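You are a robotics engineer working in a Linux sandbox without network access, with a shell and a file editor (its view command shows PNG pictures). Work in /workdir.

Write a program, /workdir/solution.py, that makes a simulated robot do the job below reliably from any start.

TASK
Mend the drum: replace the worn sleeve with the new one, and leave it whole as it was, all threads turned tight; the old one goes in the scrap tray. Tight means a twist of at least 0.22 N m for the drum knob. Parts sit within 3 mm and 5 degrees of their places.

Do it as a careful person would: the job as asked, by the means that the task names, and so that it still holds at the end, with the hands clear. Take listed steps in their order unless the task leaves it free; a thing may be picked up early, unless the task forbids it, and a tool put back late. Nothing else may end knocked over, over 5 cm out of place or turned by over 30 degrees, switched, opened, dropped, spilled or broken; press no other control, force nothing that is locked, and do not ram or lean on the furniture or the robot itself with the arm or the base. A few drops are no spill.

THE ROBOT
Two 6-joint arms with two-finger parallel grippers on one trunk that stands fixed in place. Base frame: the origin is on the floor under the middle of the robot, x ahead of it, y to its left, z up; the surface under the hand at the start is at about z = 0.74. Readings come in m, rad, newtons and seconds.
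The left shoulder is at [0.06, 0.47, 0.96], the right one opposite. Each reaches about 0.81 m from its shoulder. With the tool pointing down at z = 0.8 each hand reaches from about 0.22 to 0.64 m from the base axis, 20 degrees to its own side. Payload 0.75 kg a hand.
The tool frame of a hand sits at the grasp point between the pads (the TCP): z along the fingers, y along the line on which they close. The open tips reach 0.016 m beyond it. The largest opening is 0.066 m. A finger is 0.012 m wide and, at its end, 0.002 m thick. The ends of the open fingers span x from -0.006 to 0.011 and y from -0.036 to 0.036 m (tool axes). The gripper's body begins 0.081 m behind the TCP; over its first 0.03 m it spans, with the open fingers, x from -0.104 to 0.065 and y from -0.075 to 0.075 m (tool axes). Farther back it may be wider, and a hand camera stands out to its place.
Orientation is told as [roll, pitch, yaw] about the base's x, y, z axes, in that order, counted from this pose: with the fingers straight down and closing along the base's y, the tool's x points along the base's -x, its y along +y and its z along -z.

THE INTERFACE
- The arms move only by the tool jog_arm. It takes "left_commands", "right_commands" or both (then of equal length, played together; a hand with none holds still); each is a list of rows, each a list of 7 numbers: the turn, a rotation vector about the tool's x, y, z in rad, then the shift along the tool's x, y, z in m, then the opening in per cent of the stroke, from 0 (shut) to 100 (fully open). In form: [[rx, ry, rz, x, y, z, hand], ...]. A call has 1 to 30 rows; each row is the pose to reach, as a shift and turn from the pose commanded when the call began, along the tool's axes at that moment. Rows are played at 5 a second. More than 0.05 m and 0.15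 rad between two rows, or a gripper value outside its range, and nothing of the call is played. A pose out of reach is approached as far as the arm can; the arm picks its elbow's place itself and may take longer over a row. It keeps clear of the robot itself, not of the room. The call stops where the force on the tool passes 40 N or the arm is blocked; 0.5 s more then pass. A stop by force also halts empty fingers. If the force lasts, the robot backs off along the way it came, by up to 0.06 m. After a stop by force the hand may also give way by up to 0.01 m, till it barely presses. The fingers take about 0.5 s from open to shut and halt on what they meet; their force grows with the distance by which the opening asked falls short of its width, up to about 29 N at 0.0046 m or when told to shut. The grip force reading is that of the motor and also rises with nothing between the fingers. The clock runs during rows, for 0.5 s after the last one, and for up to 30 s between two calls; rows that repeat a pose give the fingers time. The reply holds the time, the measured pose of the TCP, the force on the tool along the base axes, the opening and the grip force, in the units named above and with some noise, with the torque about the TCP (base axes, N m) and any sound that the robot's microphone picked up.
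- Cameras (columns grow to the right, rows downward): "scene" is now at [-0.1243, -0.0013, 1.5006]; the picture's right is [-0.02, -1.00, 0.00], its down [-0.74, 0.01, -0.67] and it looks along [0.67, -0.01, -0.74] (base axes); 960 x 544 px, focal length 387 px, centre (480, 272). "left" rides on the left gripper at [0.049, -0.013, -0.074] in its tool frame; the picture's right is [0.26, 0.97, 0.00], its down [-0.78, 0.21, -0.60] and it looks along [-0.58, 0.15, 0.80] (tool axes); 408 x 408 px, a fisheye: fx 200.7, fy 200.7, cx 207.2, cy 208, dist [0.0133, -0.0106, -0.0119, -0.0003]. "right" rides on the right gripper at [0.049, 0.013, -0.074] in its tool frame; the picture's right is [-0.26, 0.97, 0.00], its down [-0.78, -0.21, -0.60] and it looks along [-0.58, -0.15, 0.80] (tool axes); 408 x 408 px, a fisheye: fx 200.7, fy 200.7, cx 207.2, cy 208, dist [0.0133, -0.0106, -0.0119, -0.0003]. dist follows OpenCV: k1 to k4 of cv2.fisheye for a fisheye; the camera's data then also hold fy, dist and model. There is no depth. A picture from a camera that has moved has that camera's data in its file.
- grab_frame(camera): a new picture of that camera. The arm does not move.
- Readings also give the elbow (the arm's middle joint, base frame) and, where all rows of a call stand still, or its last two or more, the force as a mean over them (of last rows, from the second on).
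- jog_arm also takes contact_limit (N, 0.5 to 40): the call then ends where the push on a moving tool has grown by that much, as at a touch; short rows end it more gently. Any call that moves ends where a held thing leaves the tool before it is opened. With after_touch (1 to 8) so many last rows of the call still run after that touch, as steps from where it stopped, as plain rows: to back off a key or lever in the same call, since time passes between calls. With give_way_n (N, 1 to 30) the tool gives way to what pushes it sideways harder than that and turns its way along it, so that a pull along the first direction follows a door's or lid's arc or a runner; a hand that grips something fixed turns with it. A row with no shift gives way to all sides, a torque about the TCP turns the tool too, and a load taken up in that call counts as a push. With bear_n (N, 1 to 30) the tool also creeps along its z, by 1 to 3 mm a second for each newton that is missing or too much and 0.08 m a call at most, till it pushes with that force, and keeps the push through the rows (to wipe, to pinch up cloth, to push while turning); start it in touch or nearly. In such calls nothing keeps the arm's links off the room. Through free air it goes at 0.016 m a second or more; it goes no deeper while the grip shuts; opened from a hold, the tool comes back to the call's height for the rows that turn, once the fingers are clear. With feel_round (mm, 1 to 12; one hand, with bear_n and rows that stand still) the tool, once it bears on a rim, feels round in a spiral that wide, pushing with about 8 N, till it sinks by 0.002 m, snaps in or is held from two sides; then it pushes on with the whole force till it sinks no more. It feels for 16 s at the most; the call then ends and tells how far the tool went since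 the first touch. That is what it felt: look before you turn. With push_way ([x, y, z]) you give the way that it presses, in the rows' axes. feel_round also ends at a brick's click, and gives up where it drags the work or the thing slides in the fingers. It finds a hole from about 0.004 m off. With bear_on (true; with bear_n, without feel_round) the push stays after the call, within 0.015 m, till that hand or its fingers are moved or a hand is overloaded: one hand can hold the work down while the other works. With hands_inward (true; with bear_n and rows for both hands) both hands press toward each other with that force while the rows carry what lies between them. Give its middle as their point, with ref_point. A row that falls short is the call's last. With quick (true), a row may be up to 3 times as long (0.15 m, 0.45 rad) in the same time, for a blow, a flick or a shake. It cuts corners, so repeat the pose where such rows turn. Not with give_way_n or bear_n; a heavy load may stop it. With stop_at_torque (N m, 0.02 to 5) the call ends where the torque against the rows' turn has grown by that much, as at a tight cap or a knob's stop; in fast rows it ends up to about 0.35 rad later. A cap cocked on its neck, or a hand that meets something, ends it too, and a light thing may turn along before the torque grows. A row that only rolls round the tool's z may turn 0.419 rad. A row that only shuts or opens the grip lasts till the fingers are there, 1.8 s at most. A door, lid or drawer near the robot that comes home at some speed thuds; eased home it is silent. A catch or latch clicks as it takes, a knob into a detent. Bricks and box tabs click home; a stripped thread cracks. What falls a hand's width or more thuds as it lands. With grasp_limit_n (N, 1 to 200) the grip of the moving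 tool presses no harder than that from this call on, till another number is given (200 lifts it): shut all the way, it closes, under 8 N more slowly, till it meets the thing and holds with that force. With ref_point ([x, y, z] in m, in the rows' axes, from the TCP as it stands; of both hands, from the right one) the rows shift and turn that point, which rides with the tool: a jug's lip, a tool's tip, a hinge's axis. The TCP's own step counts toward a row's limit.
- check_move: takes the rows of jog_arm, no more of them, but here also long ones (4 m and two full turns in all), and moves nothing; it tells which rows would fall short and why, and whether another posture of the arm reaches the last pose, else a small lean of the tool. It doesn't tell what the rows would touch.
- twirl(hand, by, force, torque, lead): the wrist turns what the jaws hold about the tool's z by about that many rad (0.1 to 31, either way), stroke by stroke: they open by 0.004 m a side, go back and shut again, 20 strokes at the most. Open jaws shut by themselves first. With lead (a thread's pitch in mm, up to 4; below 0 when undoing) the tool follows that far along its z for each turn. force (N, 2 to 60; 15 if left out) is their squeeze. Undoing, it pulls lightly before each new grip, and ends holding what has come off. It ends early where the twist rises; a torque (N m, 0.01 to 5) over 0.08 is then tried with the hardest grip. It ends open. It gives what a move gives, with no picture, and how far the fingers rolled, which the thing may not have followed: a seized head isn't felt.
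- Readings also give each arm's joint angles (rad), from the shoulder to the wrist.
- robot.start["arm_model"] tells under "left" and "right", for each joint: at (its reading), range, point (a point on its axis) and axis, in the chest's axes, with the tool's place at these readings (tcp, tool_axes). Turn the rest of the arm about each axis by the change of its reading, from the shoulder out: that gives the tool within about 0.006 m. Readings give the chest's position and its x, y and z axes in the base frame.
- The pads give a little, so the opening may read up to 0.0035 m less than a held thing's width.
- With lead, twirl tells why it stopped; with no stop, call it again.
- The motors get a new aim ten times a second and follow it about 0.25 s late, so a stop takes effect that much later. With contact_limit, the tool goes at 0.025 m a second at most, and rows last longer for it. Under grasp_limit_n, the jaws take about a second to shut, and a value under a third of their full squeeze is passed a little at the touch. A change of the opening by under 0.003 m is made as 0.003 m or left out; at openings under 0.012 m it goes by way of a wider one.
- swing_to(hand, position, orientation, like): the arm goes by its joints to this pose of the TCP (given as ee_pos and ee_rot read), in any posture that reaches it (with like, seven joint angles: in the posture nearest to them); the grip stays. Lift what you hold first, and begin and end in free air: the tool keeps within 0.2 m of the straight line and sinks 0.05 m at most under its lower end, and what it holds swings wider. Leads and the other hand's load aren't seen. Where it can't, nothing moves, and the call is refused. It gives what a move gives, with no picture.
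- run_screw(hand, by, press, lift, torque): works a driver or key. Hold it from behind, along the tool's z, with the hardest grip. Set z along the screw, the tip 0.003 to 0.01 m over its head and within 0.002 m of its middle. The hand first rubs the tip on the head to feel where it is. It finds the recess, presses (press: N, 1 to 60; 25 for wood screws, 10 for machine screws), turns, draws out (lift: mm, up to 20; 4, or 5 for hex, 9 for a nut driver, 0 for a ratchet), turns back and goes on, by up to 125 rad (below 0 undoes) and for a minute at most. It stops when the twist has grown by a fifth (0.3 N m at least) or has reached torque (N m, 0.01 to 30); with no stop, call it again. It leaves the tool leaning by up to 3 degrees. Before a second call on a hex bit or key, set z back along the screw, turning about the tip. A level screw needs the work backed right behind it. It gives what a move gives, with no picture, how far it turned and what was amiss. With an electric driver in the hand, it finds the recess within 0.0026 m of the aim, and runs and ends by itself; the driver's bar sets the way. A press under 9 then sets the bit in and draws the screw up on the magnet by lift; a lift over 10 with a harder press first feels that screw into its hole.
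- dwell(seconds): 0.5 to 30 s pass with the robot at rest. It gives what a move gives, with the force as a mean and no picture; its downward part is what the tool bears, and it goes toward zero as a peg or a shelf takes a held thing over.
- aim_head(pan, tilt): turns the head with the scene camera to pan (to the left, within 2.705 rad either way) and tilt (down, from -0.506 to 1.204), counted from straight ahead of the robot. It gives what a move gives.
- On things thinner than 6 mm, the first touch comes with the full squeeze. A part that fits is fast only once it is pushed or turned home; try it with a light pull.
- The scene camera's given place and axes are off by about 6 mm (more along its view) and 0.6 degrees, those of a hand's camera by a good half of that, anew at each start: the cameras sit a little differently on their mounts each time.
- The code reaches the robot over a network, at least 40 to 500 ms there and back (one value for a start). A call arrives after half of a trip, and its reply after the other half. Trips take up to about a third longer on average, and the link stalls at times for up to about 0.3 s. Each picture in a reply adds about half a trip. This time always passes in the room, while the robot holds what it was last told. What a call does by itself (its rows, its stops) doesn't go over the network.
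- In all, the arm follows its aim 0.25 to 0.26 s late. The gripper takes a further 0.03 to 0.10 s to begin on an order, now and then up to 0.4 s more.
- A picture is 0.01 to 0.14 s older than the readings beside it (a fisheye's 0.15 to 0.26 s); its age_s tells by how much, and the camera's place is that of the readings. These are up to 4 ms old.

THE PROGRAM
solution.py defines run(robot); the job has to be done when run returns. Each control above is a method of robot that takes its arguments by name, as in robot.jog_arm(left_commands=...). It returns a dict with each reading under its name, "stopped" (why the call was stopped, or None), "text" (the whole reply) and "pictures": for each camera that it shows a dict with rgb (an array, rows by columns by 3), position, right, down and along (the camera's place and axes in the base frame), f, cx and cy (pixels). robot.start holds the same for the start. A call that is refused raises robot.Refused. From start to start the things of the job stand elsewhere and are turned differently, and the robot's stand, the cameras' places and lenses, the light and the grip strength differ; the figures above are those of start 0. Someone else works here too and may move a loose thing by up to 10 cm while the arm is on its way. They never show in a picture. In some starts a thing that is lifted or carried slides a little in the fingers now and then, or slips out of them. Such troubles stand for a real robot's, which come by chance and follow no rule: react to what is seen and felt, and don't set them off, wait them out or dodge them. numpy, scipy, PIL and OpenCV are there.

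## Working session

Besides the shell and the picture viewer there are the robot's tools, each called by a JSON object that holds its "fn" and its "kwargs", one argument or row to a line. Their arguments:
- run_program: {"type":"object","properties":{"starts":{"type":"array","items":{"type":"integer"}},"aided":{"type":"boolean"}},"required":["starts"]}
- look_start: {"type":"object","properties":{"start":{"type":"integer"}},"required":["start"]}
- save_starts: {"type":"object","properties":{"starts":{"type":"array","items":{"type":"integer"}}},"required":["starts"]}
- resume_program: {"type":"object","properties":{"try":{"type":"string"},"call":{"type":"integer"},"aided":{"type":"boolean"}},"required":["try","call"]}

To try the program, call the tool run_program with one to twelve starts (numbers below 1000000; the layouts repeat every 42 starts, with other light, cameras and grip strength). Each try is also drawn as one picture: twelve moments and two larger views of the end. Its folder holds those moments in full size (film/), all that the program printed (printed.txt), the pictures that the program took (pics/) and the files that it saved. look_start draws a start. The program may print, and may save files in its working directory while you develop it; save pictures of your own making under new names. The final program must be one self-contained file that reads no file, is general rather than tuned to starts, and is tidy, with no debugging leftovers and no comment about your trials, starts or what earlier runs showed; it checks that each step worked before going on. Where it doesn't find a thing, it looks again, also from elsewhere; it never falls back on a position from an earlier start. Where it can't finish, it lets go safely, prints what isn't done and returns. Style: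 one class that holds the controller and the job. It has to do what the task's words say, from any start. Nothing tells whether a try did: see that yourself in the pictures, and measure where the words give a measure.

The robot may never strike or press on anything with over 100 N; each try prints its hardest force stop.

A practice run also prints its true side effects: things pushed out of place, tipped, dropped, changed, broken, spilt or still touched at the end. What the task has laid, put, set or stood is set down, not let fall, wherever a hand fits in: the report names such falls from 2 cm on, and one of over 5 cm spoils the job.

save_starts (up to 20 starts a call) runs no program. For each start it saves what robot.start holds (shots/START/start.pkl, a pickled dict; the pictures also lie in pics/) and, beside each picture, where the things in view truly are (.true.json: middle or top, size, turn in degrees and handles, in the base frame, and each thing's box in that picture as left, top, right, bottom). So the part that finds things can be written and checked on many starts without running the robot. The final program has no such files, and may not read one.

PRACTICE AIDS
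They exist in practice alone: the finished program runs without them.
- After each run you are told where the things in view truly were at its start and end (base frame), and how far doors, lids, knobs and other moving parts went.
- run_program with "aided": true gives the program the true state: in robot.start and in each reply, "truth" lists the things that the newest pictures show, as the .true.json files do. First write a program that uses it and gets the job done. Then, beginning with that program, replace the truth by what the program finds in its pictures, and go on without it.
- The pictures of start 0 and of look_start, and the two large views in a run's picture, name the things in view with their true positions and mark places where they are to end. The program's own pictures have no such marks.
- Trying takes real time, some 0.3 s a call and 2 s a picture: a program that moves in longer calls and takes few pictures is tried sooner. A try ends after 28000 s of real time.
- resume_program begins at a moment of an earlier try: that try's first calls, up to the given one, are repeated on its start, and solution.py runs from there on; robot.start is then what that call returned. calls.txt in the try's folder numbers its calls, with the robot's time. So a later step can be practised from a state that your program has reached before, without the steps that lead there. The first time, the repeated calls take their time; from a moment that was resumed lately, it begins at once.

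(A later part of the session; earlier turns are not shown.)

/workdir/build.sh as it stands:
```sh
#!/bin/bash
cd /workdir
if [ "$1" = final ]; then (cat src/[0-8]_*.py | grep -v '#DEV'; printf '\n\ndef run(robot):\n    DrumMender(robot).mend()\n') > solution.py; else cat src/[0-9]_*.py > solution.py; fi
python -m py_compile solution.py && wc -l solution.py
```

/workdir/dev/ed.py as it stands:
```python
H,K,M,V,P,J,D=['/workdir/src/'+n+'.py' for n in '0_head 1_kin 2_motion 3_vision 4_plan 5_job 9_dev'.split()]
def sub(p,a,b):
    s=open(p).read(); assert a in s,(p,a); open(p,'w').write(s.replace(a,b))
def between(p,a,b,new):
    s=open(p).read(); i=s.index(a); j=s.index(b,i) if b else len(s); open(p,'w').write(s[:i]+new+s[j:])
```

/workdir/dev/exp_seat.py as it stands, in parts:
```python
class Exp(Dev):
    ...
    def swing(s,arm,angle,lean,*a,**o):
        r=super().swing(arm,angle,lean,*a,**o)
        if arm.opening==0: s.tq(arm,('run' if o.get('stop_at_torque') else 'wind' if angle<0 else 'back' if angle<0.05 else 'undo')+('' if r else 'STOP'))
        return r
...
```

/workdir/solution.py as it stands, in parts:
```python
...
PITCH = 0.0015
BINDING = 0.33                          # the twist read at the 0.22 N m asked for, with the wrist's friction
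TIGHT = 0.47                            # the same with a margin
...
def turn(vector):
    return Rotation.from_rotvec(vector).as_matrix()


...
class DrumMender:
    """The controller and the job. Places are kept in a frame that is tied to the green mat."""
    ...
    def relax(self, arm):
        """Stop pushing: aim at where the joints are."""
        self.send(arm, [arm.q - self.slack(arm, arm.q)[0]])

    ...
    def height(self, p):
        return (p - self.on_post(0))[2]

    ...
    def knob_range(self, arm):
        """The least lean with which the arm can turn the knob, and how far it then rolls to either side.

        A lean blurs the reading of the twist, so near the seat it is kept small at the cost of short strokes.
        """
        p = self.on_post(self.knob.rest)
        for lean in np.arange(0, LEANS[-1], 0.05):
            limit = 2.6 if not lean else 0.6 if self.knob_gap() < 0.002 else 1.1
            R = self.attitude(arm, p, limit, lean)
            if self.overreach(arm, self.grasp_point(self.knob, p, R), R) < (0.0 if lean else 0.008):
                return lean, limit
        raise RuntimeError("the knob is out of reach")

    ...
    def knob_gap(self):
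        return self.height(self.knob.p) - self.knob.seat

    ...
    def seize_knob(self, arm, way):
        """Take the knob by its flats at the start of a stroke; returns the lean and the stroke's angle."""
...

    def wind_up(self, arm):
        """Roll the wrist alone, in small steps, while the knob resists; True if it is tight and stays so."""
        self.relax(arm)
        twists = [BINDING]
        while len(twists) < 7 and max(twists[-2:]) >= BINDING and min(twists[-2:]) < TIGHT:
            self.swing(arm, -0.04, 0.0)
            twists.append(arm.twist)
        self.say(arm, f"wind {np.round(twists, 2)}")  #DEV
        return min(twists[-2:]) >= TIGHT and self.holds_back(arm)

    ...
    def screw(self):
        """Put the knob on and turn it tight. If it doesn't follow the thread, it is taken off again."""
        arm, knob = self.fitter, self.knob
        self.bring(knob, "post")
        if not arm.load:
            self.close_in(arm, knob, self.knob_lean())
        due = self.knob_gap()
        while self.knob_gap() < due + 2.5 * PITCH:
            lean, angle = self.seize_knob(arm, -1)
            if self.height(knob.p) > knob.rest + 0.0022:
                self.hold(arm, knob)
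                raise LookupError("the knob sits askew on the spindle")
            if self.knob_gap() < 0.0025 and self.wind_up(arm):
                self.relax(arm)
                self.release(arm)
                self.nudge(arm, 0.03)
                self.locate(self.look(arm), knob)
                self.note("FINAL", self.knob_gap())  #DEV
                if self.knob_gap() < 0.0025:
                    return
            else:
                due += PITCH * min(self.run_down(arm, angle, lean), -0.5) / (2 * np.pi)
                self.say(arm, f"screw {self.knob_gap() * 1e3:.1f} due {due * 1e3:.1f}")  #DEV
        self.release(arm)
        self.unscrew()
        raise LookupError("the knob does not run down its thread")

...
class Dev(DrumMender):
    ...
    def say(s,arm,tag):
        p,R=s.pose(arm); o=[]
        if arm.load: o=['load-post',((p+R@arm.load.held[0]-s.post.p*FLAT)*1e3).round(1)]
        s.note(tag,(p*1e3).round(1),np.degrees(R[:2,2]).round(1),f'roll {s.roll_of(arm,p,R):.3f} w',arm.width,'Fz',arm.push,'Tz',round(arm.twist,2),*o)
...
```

```bash
cd /workdir && for s in 31 28 10; do echo == $s; grep -E ' (wind|screw|post|knob) ' runs/060_start$s/notes.txt | tail -14 | cut -c1-130; done; cat dev/exp_seat.py; cat /tmp/seat.py; grep crack runs/060_start20/notes.txt | head -3
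```

```text
== 31
832 t1196 screw -0.4 due -0.1 [537.4 176.8 894. ] [ 1.9 -5.3] roll -0.656 w 0.0353 Fz 0.4 Tz -0.06
836 t1201   pic121 m0.36 post [538.5 175.5 761. ] q0.78 true [0.542, 0.167, 0.816] -141.0 0
836 t1201   pic121 m0.36 knob [538.7 175.8 880.7] q0.94 true [0.542, 0.167, 0.88] -10.0 0
843 t1208 wind [0.33 0.09 0.12] [537.7 175.9 895.7] [ 5.5 -1.2] roll 0.329 w 0.0353 Fz 0.2 Tz 0.12
849 t1214 screw -0.9 due -0.4 [538.  176.5 895.5] [ 1.9 -5.3] roll -0.652 w 0.0353 Fz 0.1 Tz 0.0
853 t1219   pic122 m0.36 post [538.4 175.6 760.7] q0.79 true [0.542, 0.167, 0.816] -141.0 0
853 t1219   pic122 m0.36 knob [538.6 175.8 880.4] q0.95 true [0.542, 0.167, 0.88] -70.0 0
864 t1230 wind [0.33 0.05 0.14] [537.6 175.8 894.8] [ 5.4 -1. ] roll 0.322 w 0.0353 Fz -0.2 Tz 0.14
870 t1236 screw -0.8 due -0.6 [537.5 177.1 894.8] [ 1.9 -5.3] roll -0.616 w 0.0369 Fz 0.7 Tz 0.04
874 t1241   pic123 m0.47 post [538.3 176.2 760.7] q0.72 true [0.542, 0.168, 0.816] -144.0 0
874 t1241   pic123 m0.47 knob [538.4 176.4 880.4] q0.94 true [0.542, 0.168, 0.88] -120.0 0
880 t1247 wind [0.33 0.4  0.52 0.53] [538.9 176.3 897. ] [ 5.9 -0. ] roll 0.486 w 0.0353 Fz 0.1 Tz 0.53
888 t1255   pic124 m0.64 post [538.7 176.5 760.7] q0.78 true [0.542, 0.168, 0.816] -144.0 0
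888 t1255   pic124 m0.64 knob [539.1 176.7 879.5] q0.97 true [0.542, 0.168, 0.88] -124.0 0
== 28
769 t1177 screw 0.6 due -0.1 [437.5  18.7 900.4] [  1.  -14.5] roll -0.642 w 0.0351 Fz -0.3 Tz -0.03
773 t1183   pic117 m0.32 post [437.5  17.9 759.9] q0.81 true [0.447, 0.018, 0.816] -123.0 0
773 t1183   pic117 m0.32 knob [437.6  18.1 880.9] q0.83 true [0.447, 0.018, 0.88] -87.0 0
781 t1191 wind [0.33 0.22 0.21] [435.3  18.7 895.5] [12.4 -6.4] roll 0.342 w 0.0351 Fz -0.3 Tz 0.21
787 t1199 screw 0.5 due -0.3 [437.5  20.6 895.2] [  0.1 -14.1] roll -0.692 w 0.0351 Fz -3.5 Tz -0.03
791 t1204   pic118 m0.33 post [437.3  18.2 760. ] q0.75 true [0.447, 0.019, 0.816] -123.0 0
791 t1204   pic118 m0.33 knob [437.4  18.3 880.4] q0.84 true [0.447, 0.019, 0.88] -149.0 0
797 t1211 wind [0.33 0.15 0.29] [435.3  19.4 895. ] [11.9 -7.1] roll 0.296 w 0.0351 Fz 2.5 Tz 0.29
803 t1218 screw -0.1 due -0.5 [437.   22.1 894.6] [  0.5 -13.8] roll -0.641 w 0.0351 Fz -3.8 Tz 0.04
807 t1223   pic119 m0.33 post [437.2  19.7 759.7] q0.76 true [0.447, 0.02, 0.816] -125.0 0
807 t1223   pic119 m0.33 knob [437.3  19.9 880.4] q0.81 true [0.447, 0.02, 0.88] 154.0 0
816 t1233 wind [0.33 0.39 0.7  0.62] [433.2  20.5 892.1] [12.  -6.6] roll 0.336 w 0.0354 Fz -4.2 Tz 0.62
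826 t1242   pic120 m0.39 post [435.9  19.5 759.6] q0.72 true [0.446, 0.02, 0.816] -127.0 0
826 t1242   pic120 m0.39 knob [436.2  19.5 879.8] q0.95 true [0.446, 0.02, 0.88] 151.0 0
== 10
794 t1108 screw 0.7 due -0.1 [500.9  82.6 895.5] [  2.3 -13.6] roll -0.676 w 0.0353 Fz 0.4 Tz -0.06
798 t1113   pic119 m0.36 post [501.5  79.8 760.4] q0.76 true [0.504, 0.078, 0.816] -63.0 0
798 t1113   pic119 m0.36 knob [501.8  80.  880.7] q0.82 true [0.504, 0.078, 0.88] -20.0 0
802 t1117 wind [0.33 0.14 0.24] [499.4  80.6 896.9] [13.2 -4.6] roll 0.329 w 0.0353 Fz -3.7 Tz 0.24
808 t1123 screw -0.1 due -0.3 [500.1  82.7 896.8] [  2.8 -13.6] roll -0.645 w 0.0353 Fz -5.6 Tz -0.06
812 t1128   pic120 m0.40 post [500.7  80.4 760.6] q0.78 true [0.503, 0.078, 0.816] -64.0 0
812 t1128   pic120 m0.40 knob [501.1  80.5 881. ] q0.86 true [0.503, 0.078, 0.88] -78.0 0
816 t1132 wind [0.33 0.16 0.22] [499.5  80.8 896.4] [13.2 -4.4] roll 0.358 w 0.0353 Fz -1.9 Tz 0.22
822 t1140 screw -0.1 due -0.6 [499.8  83.5 896.1] [  2.5 -13.6] roll -0.635 w 0.0353 Fz -6.7 Tz -0.16
826 t1145   pic121 m0.41 post [500.3  82.4 760.5] q0.82 true [0.503, 0.08, 0.816] -67.0 0
826 t1145   pic121 m0.41 knob [500.5  82.7 880.6] q0.89 true [0.503, 0.08, 0.88] -137.0 0
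832 t1150 wind [0.33 0.49 0.59] [498.9  82.7 897.5] [13.7 -4.6] roll 0.388 w 0.0353 Fz 0.2 Tz 0.59
840 t1157   pic122 m0.46 post [500.5  81.9 759.9] q0.76 true [0.503, 0.08, 0.816] -67.0 0
840 t1157   pic122 m0.46 knob [500.9  82.1 879.4] q0.91 true [0.503, 0.08, 0.88] -139.0 0

class Exp(Dev):
    def snap(s,camera):
        v=super().snap(camera); s.log[-1]=(None,v,None); return v
    def tq(s,arm,tag):
        T=s.robot.T; k,p,f=T['drum knob'],T['drum setting post'],T['thick alloy flange']
        s.note('TQ',tag,f"tw {arm.twist:.2f} rel {wrap(k['yaw']-p['yaw'],360):.0f} z {k['centre'][2]} {k['foot_top_z'][0]} {k['foot_top_z'][1]} fl {f['centre'][2]} {f['foot_top_z'][1]} {wrap(f['yaw']-p['yaw'],360):.0f} post {p['yaw']} Fz {arm.push} tcp {s.pose(arm)[0][2]*1e3:.1f}")
    def swing(s,arm,angle,lean,*a,**o):
        r=super().swing(arm,angle,lean,*a,**o)
        if arm.opening==0: s.tq(arm,('run' if o.get('stop_at_torque') else 'wind' if angle<0 else 'back' if angle<0.05 else 'undo')+('' if r else 'STOP'))
        return r
    def breakaway(s,arm):
        s.tq(arm,'end'); s.note('PHASE breakaway'); s.close_in(arm,s.knob,s.knob_lean()); lean,_=s.seize_knob(arm,1); s.relax(arm)
        for i in range(6): s.swing(arm,0.015,0.0)
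        s.relax(arm); s.release(arm)
def run(robot):
    s=Exp(robot)
    try:
        s.attempt('r',s.get_ready); arm=s.fitter=s.nearer_arm(s.post.p)
        s.close_in(arm,s.knob,s.knob_lean()); s.note('LEAN',round(s.knob_range(arm)[0],2)); s.tq(arm,'before')
        lean,angle=s.seize_knob(arm,1); s.swing(arm,min(angle,1.5),lean)
        s.note('PHASE from start'); s.release(arm); s.screw(); s.breakaway(arm)
        s.note('PHASE again')
        for k in range(2): lean,angle=s.seize_knob(arm,1); angle-=s.crack(arm); s.swing(arm,min(angle,1.2),lean,press=0.003); s.release(arm)
        s.screw(); s.breakaway(arm)
    except Exception: s.note(traceback.format_exc()); print(traceback.format_exc()[-300:])
    s.make_way()
CAP=330
import sys,glob,re
for f in sorted(glob.glob(f'/workdir/runs/{sys.argv[1]}_*/notes.txt')):
    print('\n==',f.split('/')[-2],end=' '); runs=[]
    for l in open(f):
        if 'PHASE' in l or 'LEAN' in l or 'TROUBLE' in l: print('\n ',' '.join(l.split()[2:])[:100],end=': '); runs=[]; continue
        if ' TQ ' not in l: continue
        w=l.split(); tag=w[3]
        o=f"{tag[0].upper() if 'STOP' in tag else tag[0]}{w[5].replace('0.','.')}@{w[7]}"
        if tag=='undo': runs=[]
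        elif tag=='run': runs.append(o)
        elif tag=='end': print(f'[end call {w[0]} rel {w[7]} foot {w[10]} fl {w[13]} post {w[17]}]',end=' ')
        else:
            if runs: print(f'..{len(runs)}',*runs[-3:],f'(z{w[21]} p{w[17]})',end=' '); runs=[]
            print(o,end=' ')
46 t65 crack [451.4  30.2 895. ] [  7.7 -12.3] roll -0.064 w 0.0353 Fz 8.5 Tz -0.19
59 t81 crack [452.3  31.1 894.5] [  3.4 -13.6] roll -0.341 w 0.0356 Fz 11.8 Tz -0.16
67 t93 crack [453.8  29.  895.7] [  3.7 -14. ] roll -0.325 w 0.0353 Fz 17.4 Tz -0.18
```

```bash
cd /workdir && rm -rf runs/060_*/pics && python - <<'E'
exec(open('dev/ed.py').read())
sub(J,"limit = 2.6 if not lean else 0.6 if self.knob_gap() < 0.002 else 1.1","limit = 2.6 if not lean else 0.6 if self.knob_gap() < NEAR_SEAT else 1.1")
sub(J,'''            lean, angle = self.seize_knob(arm, -1)
            if self.height(knob.p) > knob.rest + 0.0022:''','''            near = self.knob_gap() < NEAR_SEAT
            lean, angle = self.seize_knob(arm, -1)
            if self.height(knob.p) > knob.rest + 0.0022:''')
sub(J,"if self.knob_gap() < 0.0025 and self.wind_up(arm):","if near and self.wind_up(arm, lean):")
sub(J,"                if self.knob_gap() < 0.0025:","                if self.knob_gap() < NEAR_SEAT:")
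sub(J,'''    def wind_up(self, arm):
        """Roll the wrist alone, in small steps, while the knob resists; True if it is tight and stays so."""
        self.relax(arm)
''','''    def wind_up(self, arm, lean):
        """Roll the wrist alone, in small steps, while the knob resists; True if it is tight and stays so.

        A leaning hand also cocks the knob in this way, which even a loose one resists, so it first tries a true turn.
        """
        if lean:
            self.relax(arm)
            self.swing(arm, -0.08, lean)
            self.say(arm, "gate")  #DEV
            if arm.twist < BINDING:
                return False
        self.relax(arm)
''')
sub(H,"BINDING = 0.33 ","NEAR_SEAT = 0.0025                      # the gap seen under the knob from which on it may be tight\nBINDING = 0.33 ")
E
./build.sh && cat dev/exp_seat.py >> solution.py && cat >> solution.py <<'E'
def kr(s,arm):
    lean,limit=DrumMender.knob_range(s,arm)
    return (max(lean,0.45) if getattr(s,'second',False) and lean else lean),limit
def ba(s,arm,old=Exp.breakaway):
    s.second=False; old(s,arm); s.again=True
def sc(s):
    s.second=getattr(s,'again',False); DrumMender.screw(s)
Exp.knob_range=kr; Exp.breakaway=ba; Exp.screw=sc
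E
```

```text
1435 solution.py
```

{"fn": "run_program", "kwargs": {
  "starts": [10,20,24,28,31,4061],
  "aided": true
}}

```text
start 10: the program crashed; ended at 344 s after 330 calls; force stops 0; side effects: none; picture: runs/061_start10/film.png
truly, at the start (base frame, m): drum setting post middle [0.499, 0.081, 0.816], turned -67.0 degrees; wide steel flange middle [0.499, 0.081, 0.779], turned -67.0 degrees; new sleeve middle [0.458, 0.265, 0.769], turned -44.0 degrees; blue fine sleeve middle [0.499, 0.081, 0.839], turned -67.0 degrees; thick alloy flange middle [0.499, 0.081, 0.864], turned -67.0 degrees; drum knob middle [0.499, 0.081, 0.88], turned -67.0 degrees; worn sleeve middle [0.499, 0.081, 0.801], turned -67.0 degrees; scrap tray top [0.466, -0.14, 0.754], turned -92.0 degrees; scrap tray middle [0.466, -0.14, 0.764], turned -92.0 degrees; sanding drum parts board middle [0.413, 0.111, 0.745], turned -92.0 degrees; sanding drum leaflet middle [0.729, 0.024, 0.873], turned -92.0 degrees
truly, at the end (base frame, m): drum setting post middle [0.507, 0.118, 0.816], turned 164.0 degrees; wide steel flange middle [0.507, 0.118, 0.779], turned 164.0 degrees; new sleeve middle [0.458, 0.265, 0.769], turned -44.0 degrees; blue fine sleeve middle [0.507, 0.117, 0.839], turned 165.0 degrees; thick alloy flange middle [0.507, 0.118, 0.863], turned 164.0 degrees; drum knob middle [0.507, 0.118, 0.88], turned 35.0 degrees; worn sleeve middle [0.506, 0.118, 0.801], turned 165.0 degrees; scrap tray top [0.466, -0.14, 0.754], turned -92.0 degrees; sanding drum parts board middle [0.413, 0.111, 0.745], turned -92.0 degrees; sanding drum leaflet middle [0.729, 0.024, 0.873], turned -92.0 degrees; scrap tray middle [0.466, -0.14, 0.764], turned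 -92.0 degrees; blue work t-shirt middle [0.712, 0.43, 0.784], its own corners (two of the hem, then the upper outer ends) [[0.618, 0.422, 0.743], [0.722, 0.448, 0.742], [0.631, 0.301, 0.752], [0.643, 0.489, 0.741]], the middle of its top edge [0.822, 0.398, 0.745], 12% lying open
      ~~~~~~~~~~~~^^^^^^^^^^^^^^^^^^^
  File "solution.py", line 319, in play
    reply = self.robot.jog_arm(**{arm.name + "_commands": rows}, **options)
  File "solution.py", line 1395, in f
    if s.n>CAP: raise Exception('call cap')
                ^^^^^^^^^^^^^^^^^^^^^^^^^^^
Exception: call cap

Traceback (most recent call last):
  File "solution.py", line 1462, in run
    s.make_way()
    ~~~~~~~~~~^^
  File "solution.py", line 431, in make_way
    self.fly(arm, p, self.attitude(arm, p))
    ~~~~~~~~^^^^^^^^^^^^^^^^^^^^^^^^^^^^^^^
  File "solution.py", line 421, in fly
    if self.follow(arm, poses[1:]) and size(self.pose(arm)[0] - poses[-1][0]) < 0.03:
       ~~~~~~~~~~~^^^^^^^^^^^^^^^^
  File "solution.py", line 363, in follow
    if not self.send(arm, aims[first:first + 24], **options):
           ~~~~~~~~~^^^^^^^^^^^^^^^^^^^^^^^^^^^^^^^^^^^^^^^^
  File "solution.py", line 343, in send
    return self.play(arm, [np.r_[turn_of(R0.T @ R), R0.T @ (p - p0)] for p, R in poses], aims, **options)
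           ~~~~~~~~~^^^^^^^^^^^^^^^^^^^^^^^^^^^^^^^^^^^^^^^^^^^^^^^^^^^^^^^^^^^^^^^^^^^^^^^^^^^^^^^^^^^^^
  File "solution.py", line 1421, in play
    try: return super().play(arm,rows,aims,**o)
                ~~~~~~~~~~~~^^^^^^^^^^^^^^^^^^^
  File "solution.py", line 319, in play
    reply = self.robot.jog_arm(**{arm.name + "_commands": rows}, **options)
  File "solution.py", line 1395, in f
    if s.n>CAP: raise Exception('call cap')
                ^^^^^^^^^^^^^^^^^^^^^^^^^^^
Exception: call cap

start 20: the program crashed; ended at 347 s after 330 calls; force stops 0; side effects: none; picture: runs/061_start20/film.png
truly, at the start (base frame, m): drum setting post middle [0.438, 0.013, 0.816], turned -58.0 degrees; wide steel flange middle [0.438, 0.013, 0.779], turned -58.0 degrees; new sleeve middle [0.489, 0.385, 0.769], turned 28.0 degrees; blue fine sleeve middle [0.438, 0.013, 0.839], turned -58.0 degrees; thick alloy flange middle [0.438, 0.013, 0.864], turned -58.0 degrees; drum knob middle [0.438, 0.013, 0.88], turned -58.0 degrees; worn sleeve middle [0.438, 0.013, 0.801], turned -58.0 degrees; scrap tray top [0.488, -0.147, 0.754], turned -90.0 degrees; scrap tray middle [0.488, -0.147, 0.764], turned -90.0 degrees; sanding drum parts board middle [0.426, 0.103, 0.745], turned -90.0 degrees
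truly, at the end (base frame, m): drum setting post middle [0.441, 0.025, 0.816], turned -126.0 degrees; wide steel flange middle [0.441, 0.025, 0.779], turned -126.0 degrees; new sleeve middle [0.489, 0.385, 0.769], turned 28.0 degrees; blue fine sleeve middle [0.442, 0.025, 0.839], turned -126.0 degrees; thick alloy flange middle [0.441, 0.025, 0.863], turned -126.0 degrees; drum knob middle [0.441, 0.025, 0.88], turned 138.0 degrees; worn sleeve middle [0.442, 0.025, 0.801], turned -126.0 degrees; scrap tray top [0.488, -0.147, 0.754], turned -90.0 degrees; sanding drum parts board middle [0.426, 0.103, 0.745], turned -90.0 degrees; scrap tray middle [0.488, -0.147, 0.764], turned -90.0 degrees; sanding drum leaflet middle [0.776, -0.047, 0.873], turned -86.0 degrees
      ~~~~~~~~~~~~^^^^^^^^^^^^^^^^^^^
  File "solution.py", line 319, in play
    reply = self.robot.jog_arm(**{arm.name + "_commands": rows}, **options)
  File "solution.py", line 1395, in f
    if s.n>CAP: raise Exception('call cap')
                ^^^^^^^^^^^^^^^^^^^^^^^^^^^
Exception: call cap

Traceback (most recent call last):
  File "solution.py", line 1462, in run
    s.make_way()
    ~~~~~~~~~~^^
  File "solution.py", line 431, in make_way
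    self.fly(arm, p, self.attitude(arm, p))
    ~~~~~~~~^^^^^^^^^^^^^^^^^^^^^^^^^^^^^^^
  File "solution.py", line 421, in fly
    if self.follow(arm, poses[1:]) and size(self.pose(arm)[0] - poses[-1][0]) < 0.03:
       ~~~~~~~~~~~^^^^^^^^^^^^^^^^
  File "solution.py", line 363, in follow
    if not self.send(arm, aims[first:first + 24], **options):
           ~~~~~~~~~^^^^^^^^^^^^^^^^^^^^^^^^^^^^^^^^^^^^^^^^
  File "solution.py", line 343, in send
    return self.play(arm, [np.r_[turn_of(R0.T @ R), R0.T @ (p - p0)] for p, R in poses], aims, **options)
           ~~~~~~~~~^^^^^^^^^^^^^^^^^^^^^^^^^^^^^^^^^^^^^^^^^^^^^^^^^^^^^^^^^^^^^^^^^^^^^^^^^^^^^^^^^^^^^
  File "solution.py", line 1421, in play
    try: return super().play(arm,rows,aims,**o)
                ~~~~~~~~~~~~^^^^^^^^^^^^^^^^^^^
  File "solution.py", line 319, in play
    reply = self.robot.jog_arm(**{arm.name + "_commands": rows}, **options)
  File "solution.py", line 1395, in f
    if s.n>CAP: raise Exception('call cap')
                ^^^^^^^^^^^^^^^^^^^^^^^^^^^
Exception: call cap

start 24: the program ran to its end; ended at 420 s after 273 calls; force stops 0; side effects: none; picture: runs/061_start24/film.png
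truly, at the start (base frame, m): drum setting post middle [0.478, 0.08, 0.816], turned -34.0 degrees; wide steel flange middle [0.478, 0.08, 0.779], turned -34.0 degrees; new sleeve middle [0.573, 0.242, 0.769], turned -31.0 degrees; blue fine sleeve middle [0.478, 0.08, 0.839], turned -34.0 degrees; thick alloy flange middle [0.478, 0.08, 0.864], turned -34.0 degrees; drum knob middle [0.478, 0.08, 0.88], turned -34.0 degrees; worn sleeve middle [0.478, 0.08, 0.801], turned -34.0 degrees; scrap tray top [0.523, -0.142, 0.754], turned -91.0 degrees; scrap tray middle [0.523, -0.142, 0.764], turned -91.0 degrees; sanding drum parts board middle [0.468, 0.109, 0.745], turned -91.0 degrees
truly, at the end (base frame, m): drum setting post middle [0.48, 0.094, 0.816], turned -78.0 degrees; wide steel flange middle [0.48, 0.094, 0.779], turned -78.0 degrees; new sleeve middle [0.573, 0.242, 0.769], turned -31.0 degrees; blue fine sleeve middle [0.481, 0.094, 0.839], turned -78.0 degrees; thick alloy flange middle [0.48, 0.094, 0.863], turned -78.0 degrees; drum knob middle [0.48, 0.094, 0.88], turned -155.0 degrees; worn sleeve middle [0.481, 0.094, 0.801], turned -78.0 degrees; scrap tray top [0.523, -0.142, 0.754], turned -91.0 degrees

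start 28: the program ran to its end; ended at 343 s after 286 calls; force stops 0; side effects: none; picture: runs/061_start28/film.png
truly, at the start (base frame, m): drum setting post middle [0.446, 0.021, 0.816], turned -121.0 degrees; wide steel flange middle [0.446, 0.021, 0.779], turned -121.0 degrees; new sleeve middle [0.512, 0.213, 0.769], turned -13.0 degrees; blue fine sleeve middle [0.446, 0.021, 0.839], turned -121.0 degrees; thick alloy flange middle [0.446, 0.021, 0.864], turned -121.0 degrees; drum knob middle [0.446, 0.021, 0.88], turned -121.0 degrees; worn sleeve middle [0.446, 0.021, 0.801], turned -121.0 degrees; scrap tray top [0.486, -0.141, 0.754], turned -89.0 degrees; sanding drum parts board middle [0.421, 0.108, 0.745], turned -89.0 degrees; scrap tray middle [0.486, -0.141, 0.764], turned -89.0 degrees
truly, at the end (base frame, m): drum setting post middle [0.454, 0.031, 0.816], turned 180.0 degrees; wide steel flange middle [0.453, 0.031, 0.779], turned 180.0 degrees; new sleeve middle [0.512, 0.213, 0.769], turned -13.0 degrees; blue fine sleeve middle [0.453, 0.03, 0.839], turned 180.0 degrees; thick alloy flange middle [0.454, 0.03, 0.863], turned 180.0 degrees; drum knob middle [0.454, 0.031, 0.88], turned 100.0 degrees; worn sleeve middle [0.453, 0.03, 0.801], turned 180.0 degrees; scrap tray top [0.486, -0.141, 0.754], turned -89.0 degrees

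start 31: the program ran to its end; ended at 260 s after 227 calls; force stops 0; side effects: none; picture: runs/061_start31/film.png
truly, at the start (base frame, m): drum setting post middle [0.549, 0.166, 0.816], turned -135.0 degrees; wide steel flange middle [0.549, 0.166, 0.779], turned -135.0 degrees; new sleeve middle [0.417, 0.332, 0.769], turned -126.0 degrees; blue fine sleeve middle [0.549, 0.166, 0.839], turned -135.0 degrees; thick alloy flange middle [0.549, 0.166, 0.864], turned -135.0 degrees; drum knob middle [0.549, 0.166, 0.88], turned -135.0 degrees; worn sleeve middle [0.549, 0.166, 0.801], turned -135.0 degrees; scrap tray top [0.529, -0.148, 0.754], turned -90.0 degrees; scrap tray middle [0.529, -0.148, 0.764], turned -90.0 degrees; sanding drum parts board middle [0.47, 0.102, 0.745], turned -90.0 degrees
truly, at the end (base frame, m): drum setting post middle [0.55, 0.173, 0.816], turned -151.0 degrees; wide steel flange middle [0.55, 0.173, 0.779], turned -151.0 degrees; new sleeve middle [0.417, 0.332, 0.769], turned -126.0 degrees; blue fine sleeve middle [0.55, 0.173, 0.839], turned -151.0 degrees; thick alloy flange middle [0.55, 0.173, 0.863], turned -151.0 degrees; drum knob middle [0.55, 0.173, 0.88], turned 175.0 degrees; worn sleeve middle [0.55, 0.173, 0.801], turned -151.0 degrees; scrap tray top [0.529, -0.148, 0.754], turned -90.0 degrees

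start 4061: the program crashed; ended at 434 s after 330 calls; force stops 0; side effects: none; picture: runs/061_start4061/film.png
truly, at the start (base frame, m): drum setting post middle [0.488, 0.086, 0.816], turned -45.0 degrees; wide steel flange middle [0.488, 0.086, 0.779], turned -45.0 degrees; new sleeve middle [0.497, 0.251, 0.769], turned -29.0 degrees; blue fine sleeve middle [0.488, 0.086, 0.839], turned -45.0 degrees; thick alloy flange middle [0.488, 0.086, 0.864], turned -45.0 degrees; drum knob middle [0.488, 0.086, 0.88], turned -45.0 degrees; worn sleeve middle [0.488, 0.086, 0.801], turned -45.0 degrees; scrap tray top [0.545, -0.19, 0.754], turned -94.0 degrees; sanding drum parts board middle [0.503, 0.064, 0.745], turned -94.0 degrees; scrap tray middle [0.545, -0.19, 0.764], turned -94.0 degrees
truly, at the end (base frame, m): drum setting post middle [0.497, 0.109, 0.816], turned -174.0 degrees; wide steel flange middle [0.497, 0.109, 0.779], turned -174.0 degrees; new sleeve middle [0.497, 0.251, 0.769], turned -29.0 degrees; blue fine sleeve middle [0.496, 0.108, 0.839], turned -174.0 degrees; thick alloy flange middle [0.496, 0.109, 0.863], turned -174.0 degrees; drum knob middle [0.497, 0.109, 0.88], turned 95.0 degrees; worn sleeve middle [0.496, 0.108, 0.801], turned -174.0 degrees; scrap tray top [0.545, -0.19, 0.754], turned -94.0 degrees; sanding drum parts board middle [0.503, 0.063, 0.745], turned -94.0 degrees; scrap tray middle [0.545, -0.19, 0.764], turned -94.0 degrees; sanding drum leaflet middle [0.834, -0.026, 0.873], turned -92.0 degrees; blue work t-shirt middle [0.812, 0.379, 0.784], its own corners (two of the hem, then the upper outer ends) [[0.718, 0.371, 0.743], [0.822, 0.397, 0.742], [0.731, 0.25, 0.752], [0.743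, 0.439, 0.741]], the middle of its top edge [0.922, 0.347, 0.745], 12% lying open
                                                                                                                                                                                            ~~~~~~~~~~~~^^^^^^^^^^^^^^^^^^^^^^^^^
KeyError: 'left_wrist_force'

Traceback (most recent call last):
  File "solution.py", line 1421, in play
    try: return super().play(arm,rows,aims,**o)
                ~~~~~~~~~~~~^^^^^^^^^^^^^^^^^^^
  File "solution.py", line 319, in play
    reply = self.robot.jog_arm(**{arm.name + "_commands": rows}, **options)
  File "solution.py", line 1395, in f
    if s.n>CAP: raise Exception('call cap')
                ^^^^^^^^^^^^^^^^^^^^^^^^^^^
Exception: call cap

During handling of the above exception, another exception occurred:

Traceback (most recent call last):
  File "solution.py", line 1462, in run
    s.make_way()
    ~~~~~~~~~~^^
  File "solution.py", line 431, in make_way
    self.fly(arm, p, self.attitude(arm, p))
    ~~~~~~~~^^^^^^^^^^^^^^^^^^^^^^^^^^^^^^^
  File "solution.py", line 421, in fly
    if self.follow(arm, poses[1:]) and size(self.pose(arm)[0] - poses[-1][0]) < 0.03:
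       ~~~~~~~~~~~^^^^^^^^^^^^^^^^
  File "solution.py", line 363, in follow
    if not self.send(arm, aims[first:first + 24], **options):
           ~~~~~~~~~^^^^^^^^^^^^^^^^^^^^^^^^^^^^^^^^^^^^^^^^
  File "solution.py", line 343, in send
    return self.play(arm, [np.r_[turn_of(R0.T @ R), R0.T @ (p - p0)] for p, R in poses], aims, **options)
           ~~~~~~~~~^^^^^^^^^^^^^^^^^^^^^^^^^^^^^^^^^^^^^^^^^^^^^^^^^^^^^^^^^^^^^^^^^^^^^^^^^^^^^^^^^^^^^
  File "solution.py", line 1422, in play
    finally: print(s.robot.n,f't{s.robot.t:.1f}',arm.name[0],len(rows),'row',(np.array(rows[-1])*1e3).round(),'a0',(a0*1e3).round(),'aim',(aims[-1]*1e3).round(),'aim-q',((aims[-1]-arm.q)*1e3).round(),'p',(s.pose(arm)[0]*1e3).round(1),'w',arm.width,'F',s.robot.last[arm.name+'_wrist_force'],s.robot.last['stopped'] or '',file=s.plays,flush=True)
                                                                                                                                                                                                                                                            ~~~~~~~~~~~~^^^^^^^^^^^^^^^^^^^^^^^^^
KeyError: 'left_wrist_force'
```

```bash
cd /workdir; rm -rf runs/061_*/pics; python /tmp/seat.py 061 | cut -c1-700; for f in runs/061_*; do echo $f $(grep -E 'gate|PHASE a' $f/notes.txt | awk '{print $NF}'); done
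```

```text
== 061_start10 
  LEAN 0.25: b-.02@0 
  PHASE from start: w.02@56 ..1 r-.07@47 (z894.4 p-67.0) w-.06@43 ..5 r-.11@9 r-.01@-2 r.14@-12 (z897.1 p-67.0) w.21@-17 ..1 r.33@-24 (z896.0 p-72.0) w.22@-25 ..2 r.20@-32 r.34@-41 (z895.8 p-77.0) w.07@-42 ..2 r.02@-52 r-.09@-62 (z893.3 p-77.0) w.36@-65 w.55@-65 w.70@-65 b-.26@-65 b-.15@-64 b-.13@-63 b-.11@-62 b-.36@-62 [end call 142 rel -62 foot 0.868 fl 0.863 post -78.0] 
  PHASE breakaway: b-.24@-62 b-.36@-62 b-.44@-62 b-.60@-62 b-.72@-61 b-.70@-62 
  PHASE again: b.08@-51 w.12@-31 ..6 r.12@-69 r.01@-80 r.12@-90 (z899.5 p-44.0) w.16@-93 ..1 r.37@-96 (z899.1 p-51.0) w.28@-98 ..1 r.41@-98 (z897.5 p-62.0) w.21@-101 ..1 r.15@-109 (z897.2 p-67.0) R-.00@-117 w-.06@-117 ..1 r.13@-117 (z897.8 p-84.0) w.28@-117 ..5 r.28@-117 r.33@-117 r.17@-117 (z898.8 p-132.0) w.30@-120 ..1 r.44@-119 (z898.8 p-143.0) w.25@-119 ..1 r.45@-119 (z897.9 p-152.0) w.10@-122 ..1 r.18@-122 (z897.7 p-162.0) R-.03@-127 w-.01@-127 ..3 r.17@-126 r.18@-127 r.19@-127 (z897.5 p174.0) w.30@-129 
== 061_start20 
  LEAN 0.25: b.02@0 
  PHASE from start: w.02@41 ..1 r.02@32 (z896.7 p-59.0) w-.10@27 ..5 r-.04@-6 r.12@-17 r.29@-26 (z898.2 p-60.0) w.12@-29 R-.19@-34 w.11@-38 ..1 r.58@-41 (z899.2 p-69.0) w.36@-42 w.19@-43 w.63@-42 w.47@-43 w.41@-43 w.51@-43 w.53@-42 b-.07@-43 b-.07@-42 b-.19@-42 b-.41@-42 [end call 133 rel -42 foot 0.868 fl 0.863 post -78.0] 
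  PHASE breakaway: b-.15@-41 b-.21@-41 b-.45@-41 b-.36@-41 b-.42@-41 b-.52@-41 
  PHASE again: w-.02@55 ..6 r-.01@12 r-.09@1 r.05@-10 (z899.5 p-76.0) w.03@-14 ..5 r.09@-44 r.02@-54 r.08@-65 (z896.8 p-78.0) w.20@-67 ..1 r.51@-68 (z899.4 p-87.0) w.28@-71 ..1 r.44@-72 (z895.8 p-96.0) w.15@-74 ..2 r.32@-74 r.42@-74 (z900.1 p-117.0) w.12@-76 ..1 r.02@-88 (z897.2 p-117.0) w.30@-91 ..1 r.49@-91 (z898.7 p-126.0) w.43@-92 w.28@-93 w.36@-95 w.76@-96 w.83@-96 b-.17@-96 b-.32@-96 b-.35@-96 [end call 315 rel -96 foot 0.868 fl 0.863 post -126.0] 
  PHASE breakaway: 
  breakaway'); s.close_in(arm,s.knob,s.knob_lean()); lean,_=s.seize_knob(arm,1); s.relax(arm): 
== 061_start24 
  LEAN 0.2: b.01@0 
  PHASE from start: w-.01@20 ..6 r.22@-20 r.20@-30 r.05@-40 (z895.9 p-36.0) w.41@-43 w.25@-43 w.71@-44 w.80@-44 b-.26@-44 b-.28@-44 b-.24@-45 b-.27@-45 b-.33@-44 [end call 91 rel -44 foot 0.868 fl 0.863 post -35.0] 
  PHASE breakaway: b-.09@-44 b-.26@-44 b-.44@-44 b-.50@-44 b-.55@-43 b-.53@-44 
  PHASE again: w-.12@78 ..6 r-.11@33 r-.11@22 r-.10@11 (z896.7 p-33.0) w-.05@6 ..2 r-.06@-5 r.06@-15 (z896.9 p-33.0) R.00@-24 w.14@-26 ..2 r.12@-33 r.14@-42 (z895.3 p-37.0) w.12@-45 ..1 r.49@-45 (z894.9 p-46.0) w.31@-47 ..2 r.29@-47 r.38@-47 (z897.6 p-67.0) w.09@-49 ..2 r.05@-60 r-.02@-72 (z899.5 p-67.0) w.08@-76 ..1 r.37@-78 (z895.3 p-76.0) w.36@-78 w.35@-78 w.45@-78 w.57@-78 w.72@-78 b-.08@-78 b-.20@-78 b-.27@-77 b-.52@-78 [end call 251 rel -78 foot 0.868 fl 0.863 post -80.0] 
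  PHASE breakaway: b-.24@-78 b-.38@-78 b-.59@-78 b-.65@-77 b-.43@-77 b-.44@-77 
== 061_start28 
  LEAN 0.2: b-.02@0 
  PHASE from start: w-.01@41 ..6 r-.03@-2 r.04@-13 r.16@-23 (z893.8 p-122.0) w.20@-26 ..1 r.62@-28 (z897.4 p-129.0) w.50@-29 w.45@-29 w.71@-29 w.42@-30 w.38@-30 w.71@-30 w.64@-30 b-.20@-30 b-.18@-30 b-.45@-29 [end call 108 rel -29 foot 0.868 fl 0.863 post -138.0] 
  PHASE breakaway: b-.16@-29 b-.38@-29 b-.40@-28 b-.55@-28 b-.70@-28 b-.66@-27 
  PHASE again: w-.09@57 ..6 r-.00@12 r-.01@1 r.02@-10 (z897.1 p-138.0) w.08@-13 ..3 r.15@-22 r.25@-26 r.41@-28 (z899.5 p-152.0) w.09@-31 ..2 r-.02@-43 r-.01@-55 (z895.7 p-152.0) w.05@-59 ..1 r.35@-58 (z896.1 p-161.0) w.19@-62 ..2 r.31@-61 r.12@-71 (z896.2 p-172.0) R-.03@-79 w.30@-78 ..1 r.37@-79 (z895.8 p-179.0) w.34@-81 w.39@-81 w.51@-81 w.53@-80 b-.11@-80 b-.39@-80 [end call 262 rel -80 foot 0.868 fl 0.863 post 177.0] 
  PHASE breakaway: b-.28@-80 b-.36@-80 b-.49@-80 b-.61@-81 b-.42@-80 b-.39@-80 
== 061_start31 
  LEAN 0.15: b.01@0 
  PHASE from start: w-.04@12 ..4 r.20@-10 r.28@-18 r.51@-24 (z896.7 p-141.0) w.55@-25 w.56@-25 w.46@-26 w.62@-25 w.53@-27 b-.21@-28 b-.33@-27 [end call 97 rel -27 foot 0.868 fl 0.863 post -145.0] 
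  PHASE breakaway: b-.25@-27 b-.36@-27 b-.58@-27 b-.54@-27 b-.58@-26 b-.63@-25 
  PHASE again: w-.08@81 ..6 r-.16@36 r-.22@25 r-.12@13 (z898.5 p-145.0) w-.12@8 ..5 r.25@-22 r.12@-31 r.15@-37 (z895.3 p-151.0) w.38@-37 w.44@-37 w.76@-38 w.82@-37 b-.19@-37 b-.22@-38 b-.29@-38 b-.49@-37 [end call 200 rel -37 foot 0.868 fl 0.863 post -152.0] 
  PHASE breakaway: b-.15@-37 b-.20@-38 b-.11@-36 b-.13@-35 b-.14@-35 b-.25@-34 
== 061_start4061 
  LEAN 0.1: b-.00@0 
  PHASE from start: w-.01@34 ..1 r-.04@25 (z895.6 p-45.0) w.00@20 ..4 r.11@-1 r.25@-11 r.44@-19 (z896.6 p-46.0) w.24@-23 ..1 r.05@-32 (z896.7 p-46.0) w.54@-34 w.07@-36 w.29@-37 R-.29@-43 w.58@-44 w.49@-44 w.15@-44 w.54@-44 w.52@-44 b-.24@-44 b-.38@-44 [end call 118 rel -44 foot 0.868 fl 0.863 post -54.0] 
  PHASE breakaway: b-.08@-44 b-.30@-44 b-.46@-43 b-.51@-44 b-.55@-43 b-.53@-44 
  PHASE again: w.09@41 ..6 r-.05@-3 r-.00@-14 r.19@-22 (z896.4 p-54.0) w.31@-25 ..1 r.56@-28 (z899.4 p-59.0) w.15@-31 ..1 r.36@-38 (z898.2 p-61.0) w.10@-41 ..3 r.04@-52 r-.01@-63 r-.03@-75 (z896.6 p-62.0) w.19@-77 ..1 r.52@-77 (z896.7 p-71.0) w.32@-77 ..4 r.33@-78 r.15@-78 r.46@-78 (z898.0 p-110.0) w.29@-80 ..1 r.45@-80 (z896.7 p-119.0) w.24@-81 ..2 r.30@-81 r.43@-81 (z896.7 p-138.0) w.31@-82 ..1 r.42@-81 (z896.3 p-150.0) w.33@-81 ..1 r.42@-82 (z896.5 p-161.0) w.18@-82 ..2 r.29@-86 r.36@-89 (z898.5 p-164.0) w.27@-91 ..1 r.42@-91 (z895.6 p-173.0) w.34@-91 w.64@-91 w.63@-92 b-.25@-92 b-.35@-91 [end call 323 rel -91 foot 0.868 fl 0.863 post -174.0] 
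  PHASE breakaway: 
  breakaway'); s.close_in(arm,s.knob,s.knob_lean()); lean,_=s.seize_knob(arm,1); s.relax(arm): 
runs/061_start10 0.02 -0.06 0.21 0.22 0.07 0.36 again 0.12 0.16 0.28 0.21 -0.06 0.28 0.3 0.25 0.1 -0.01 0.3
runs/061_start20 0.02 -0.1 0.12 0.11 0.36 again -0.02 0.03 0.2 0.28 0.15 0.12 0.3 0.43
runs/061_start24 -0.01 0.41 again -0.12 -0.05 0.14 0.12 0.31 0.09 0.08 0.36
runs/061_start28 -0.01 0.2 0.5 again -0.09 0.08 0.09 0.05 0.19 0.3 0.34
runs/061_start31 -0.04 0.55 again -0.08 -0.12 0.38
runs/061_start4061 -0.01 0.0 0.24 0.54 0.58 again 0.09 0.31 0.15 0.1 0.19 0.32 0.29 0.24 0.31 0.33 0.18 0.27
```

```bash
cd /workdir && grep TQ runs/061_start31/notes.txt | tail -28 | cut -c1-140; grep -A12 'PHASE again' runs/061_start10/notes.txt | grep -E 'TQ|crack'| cut -c1-140; ls dev runs | head -150; cat dev/exp_prof.py
```

```text
156 t187 TQ wind tw -0.08 rel 81 z 0.88 0.869 0.892 fl 0.864 0.869 -1 post -144.0 Fz -3.4 tcp 899.5
157 t189 TQ run tw -0.12 rel 70 z 0.88 0.869 0.892 fl 0.864 0.869 -1 post -144.0 Fz -4.7 tcp 899.4
158 t190 TQ run tw -0.09 rel 60 z 0.88 0.869 0.892 fl 0.864 0.869 0 post -145.0 Fz -3.5 tcp 899.4
159 t191 TQ run tw -0.20 rel 48 z 0.88 0.869 0.892 fl 0.864 0.869 0 post -145.0 Fz -6.6 tcp 899.5
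160 t192 TQ run tw -0.16 rel 36 z 0.88 0.869 0.892 fl 0.864 0.869 0 post -145.0 Fz 0.5 tcp 899.2
161 t193 TQ run tw -0.22 rel 25 z 0.88 0.869 0.892 fl 0.864 0.869 0 post -145.0 Fz -0.1 tcp 898.9
162 t194 TQ run tw -0.12 rel 13 z 0.88 0.869 0.892 fl 0.864 0.869 0 post -145.0 Fz -0.1 tcp 898.6
170 t203 TQ wind tw -0.12 rel 8 z 0.88 0.869 0.892 fl 0.864 0.869 0 post -145.0 Fz -3.7 tcp 898.5
171 t204 TQ run tw -0.14 rel -3 z 0.88 0.869 0.892 fl 0.864 0.869 0 post -145.0 Fz -2.9 tcp 898.7
172 t205 TQ run tw 0.02 rel -13 z 0.88 0.869 0.892 fl 0.864 0.869 0 post -145.0 Fz 4.2 tcp 898.4
173 t206 TQ run tw 0.25 rel -22 z 0.88 0.868 0.892 fl 0.864 0.869 0 post -145.0 Fz 0.2 tcp 898.2
174 t207 TQ run tw 0.12 rel -31 z 0.88 0.868 0.891 fl 0.863 0.868 0 post -146.0 Fz -0.8 tcp 897.9
175 t208 TQ run tw 0.15 rel -37 z 0.88 0.868 0.891 fl 0.863 0.868 0 post -149.0 Fz 0.5 tcp 897.8
186 t220 TQ wind tw 0.38 rel -37 z 0.88 0.868 0.891 fl 0.863 0.868 0 post -151.0 Fz -5.1 tcp 895.3
188 t222 TQ wind tw 0.44 rel -37 z 0.88 0.868 0.891 fl 0.863 0.868 0 post -151.0 Fz -5.7 tcp 895.2
189 t222 TQ wind tw 0.76 rel -38 z 0.88 0.868 0.891 fl 0.863 0.868 0 post -151.0 Fz -3.1 tcp 895.3
190 t223 TQ wind tw 0.82 rel -37 z 0.88 0.868 0.891 fl 0.863 0.868 0 post -153.0 Fz -4.3 tcp 895.3
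192 t225 TQ back tw -0.19 rel -37 z 0.88 0.868 0.891 fl 0.863 0.868 0 post -153.0 Fz -5.4 tcp 895.4
193 t226 TQ back tw -0.22 rel -38 z 0.88 0.869 0.892 fl 0.864 0.869 0 post -152.0 Fz -2.1 tcp 895.4
194 t226 TQ back tw -0.29 rel -38 z 0.88 0.869 0.892 fl 0.864 0.869 0 post -152.0 Fz -7.7 tcp 895.4
195 t227 TQ back tw -0.49 rel -37 z 0.88 0.869 0.892 fl 0.864 0.869 0 post -152.0 Fz -4.8 tcp 895.4
200 t232 TQ end tw -0.02 rel -37 z 0.88 0.868 0.891 fl 0.863 0.868 0 post -152.0 Fz -8.9 tcp 926.5
219 t250 TQ back tw -0.15 rel -37 z 0.88 0.868 0.891 fl 0.864 0.869 0 post -152.0 Fz -7.4 tcp 896.3
220 t251 TQ back tw -0.20 rel -38 z 0.88 0.868 0.891 fl 0.864 0.869 0 post -151.0 Fz 0.1 tcp 896.3
221 t252 TQ back tw -0.11 rel -36 z 0.88 0.868 0.891 fl 0.863 0.868 0 post -151.0 Fz -0.5 tcp 896.0
222 t253 TQ back tw -0.13 rel -35 z 0.88 0.868 0.891 fl 0.863 0.868 0 post -151.0 Fz 5.5 tcp 896.0
223 t253 TQ back tw -0.14 rel -35 z 0.88 0.868 0.891 fl 0.863 0.868 0 post -151.0 Fz 0.8 tcp 896.0
224 t254 TQ back tw -0.25 rel -34 z 0.88 0.868 0.891 fl 0.863 0.868 0 post -151.0 Fz -1.2 tcp 896.1
172 t187 TQ undo tw -0.20 rel -54 z 0.88 0.868 0.891 fl 0.863 0.868 0 post -76.0 Fz 11.5 tcp 895.6
172 t187 crack [492.6  92.1 895.6] [11.3 -3.6] roll 0.545 w 0.0353 Fz 11.5 Tz -0.2
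173 t188 TQ back tw 0.08 rel -51 z 0.88 0.868 0.891 fl 0.863 0.868 0 post -76.0 Fz 0.8 tcp 895.4
187 t204 TQ undo tw -0.08 rel -43 z 0.88 0.868 0.891 fl 0.863 0.868 0 post -76.0 Fz 16.9 tcp 893.3
187 t204 crack [494.   92.5 893.3] [  4.4 -10.3] roll -0.332 w 0.0353 Fz 16.9 Tz -0.08
188 t206 TQ undo tw -0.29 rel -28 z 0.88 0.868 0.891 fl 0.863 0.868 0 post -43.0 Fz 0.4 tcp 893.6
dev:
base.py
ed.py
exp0.py
exp_cal.py
exp_drop.py
exp_drop2.py
exp_knob.py
exp_lay.py
exp_more.py
exp_prof.py
exp_seat.py
exp_tight.py
exp_undo.py
exp_wind.py
exp_zone.py
fing.py
fit.py
keep
lib.py
mont.py
off.py
solution_030.py
solution_033.py
solution_041.py

runs:
003_start0
004_start0
004_start7
005_start0
006_start0
007_start0
007_start10
007_start15
007_start24
008_start0
009_start0
009_start1
009_start10
010_start10
010_start20
010_start28
010_start3
011_start10
012_start10
013_start10
013_start15
013_start6
014_start12
014_start2
014_start24
014_start26
014_start3
014_start5
014_start7
014_start8
015_start11
015_start12
015_start13
015_start16
015_start17
015_start23
015_start24
015_start26
015_start30
015_start39
015_start4
015_start9
016_start4
017_start4
018_start4
019_start16
019_start39
019_start7
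019_start9
020_start16
020_start19
020_start20
020_start25
020_start27
020_start31
020_start32
020_start35
020_start7
020_start9
021_start27
021_start42
021_start43
021_start44
021_start45
021_start46
021_start47
021_start48
021_start50
021_start52
021_start53
021_start54
022_start20
022_start24
022_start28
022_start31
022_start42
022_start52
023_start20
023_start24
023_start28
023_start29
023_start31
023_start39
023_start52
024_start45
024_start47
024_start48
024_start49
024_start51
024_start55
024_start56
024_start57
025_start55
025_start57
025_start58
025_start59
025_start60
025_start61
025_start63
025_start64
026_start62
026_start65
026_start66
026_start67
026_start68
026_start70
026_start71
026_start73
026_start81
026_start94
030_start421
030_start428
030_start433
030_start435
030_start441
030_start445
030_start447
030_start449
030_start455
030_start62
031_start1011
031_start1018
031_start1027
HAND='left'
def run(robot):
    out=open('more.txt','w'); n=[0]
    def step(a=0,dz=0,g=0,tag=''):
        r=robot.jog_arm(**{HAND+'_commands':[[0,0,a,0,0,dz,g]]})
        T={t['name']:t for t in (r.get('truth') or robot.grab_frame(camera=HAND)['truth']) if 'centre' in t}
        k,p,f=T['drum knob'],T['drum setting post'],T.get('thick alloy flange',{'centre':[0,0,0],'yaw':0,'foot_top_z':[0,0]})
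        lev=lambda t,z0: round((t['centre'][2]+sum(t['foot_top_z']))*1e3-z0)
        if tag: print('\n#',tag,file=out); n[0]=0
        print(f"{r[HAND+'_torque'][2]:+.2f}@{(k['yaw']-p['yaw']+180)%360-180:.0f} p{p['yaw']%100:.0f} k{lev(k,2641)} f{lev(f,2592)} z{r[HAND+'_ee_pos'][2]*1e3-880:.1f} F{r[HAND+'_wrist_force'][2]:.0f}".replace('0.','.',1),r['stopped'] or '',end='| ' if n[0]%5<4 else '\n',file=out,flush=True); n[0]+=1
        return r[HAND+'_torque'][2]
    PLAN(step)
```

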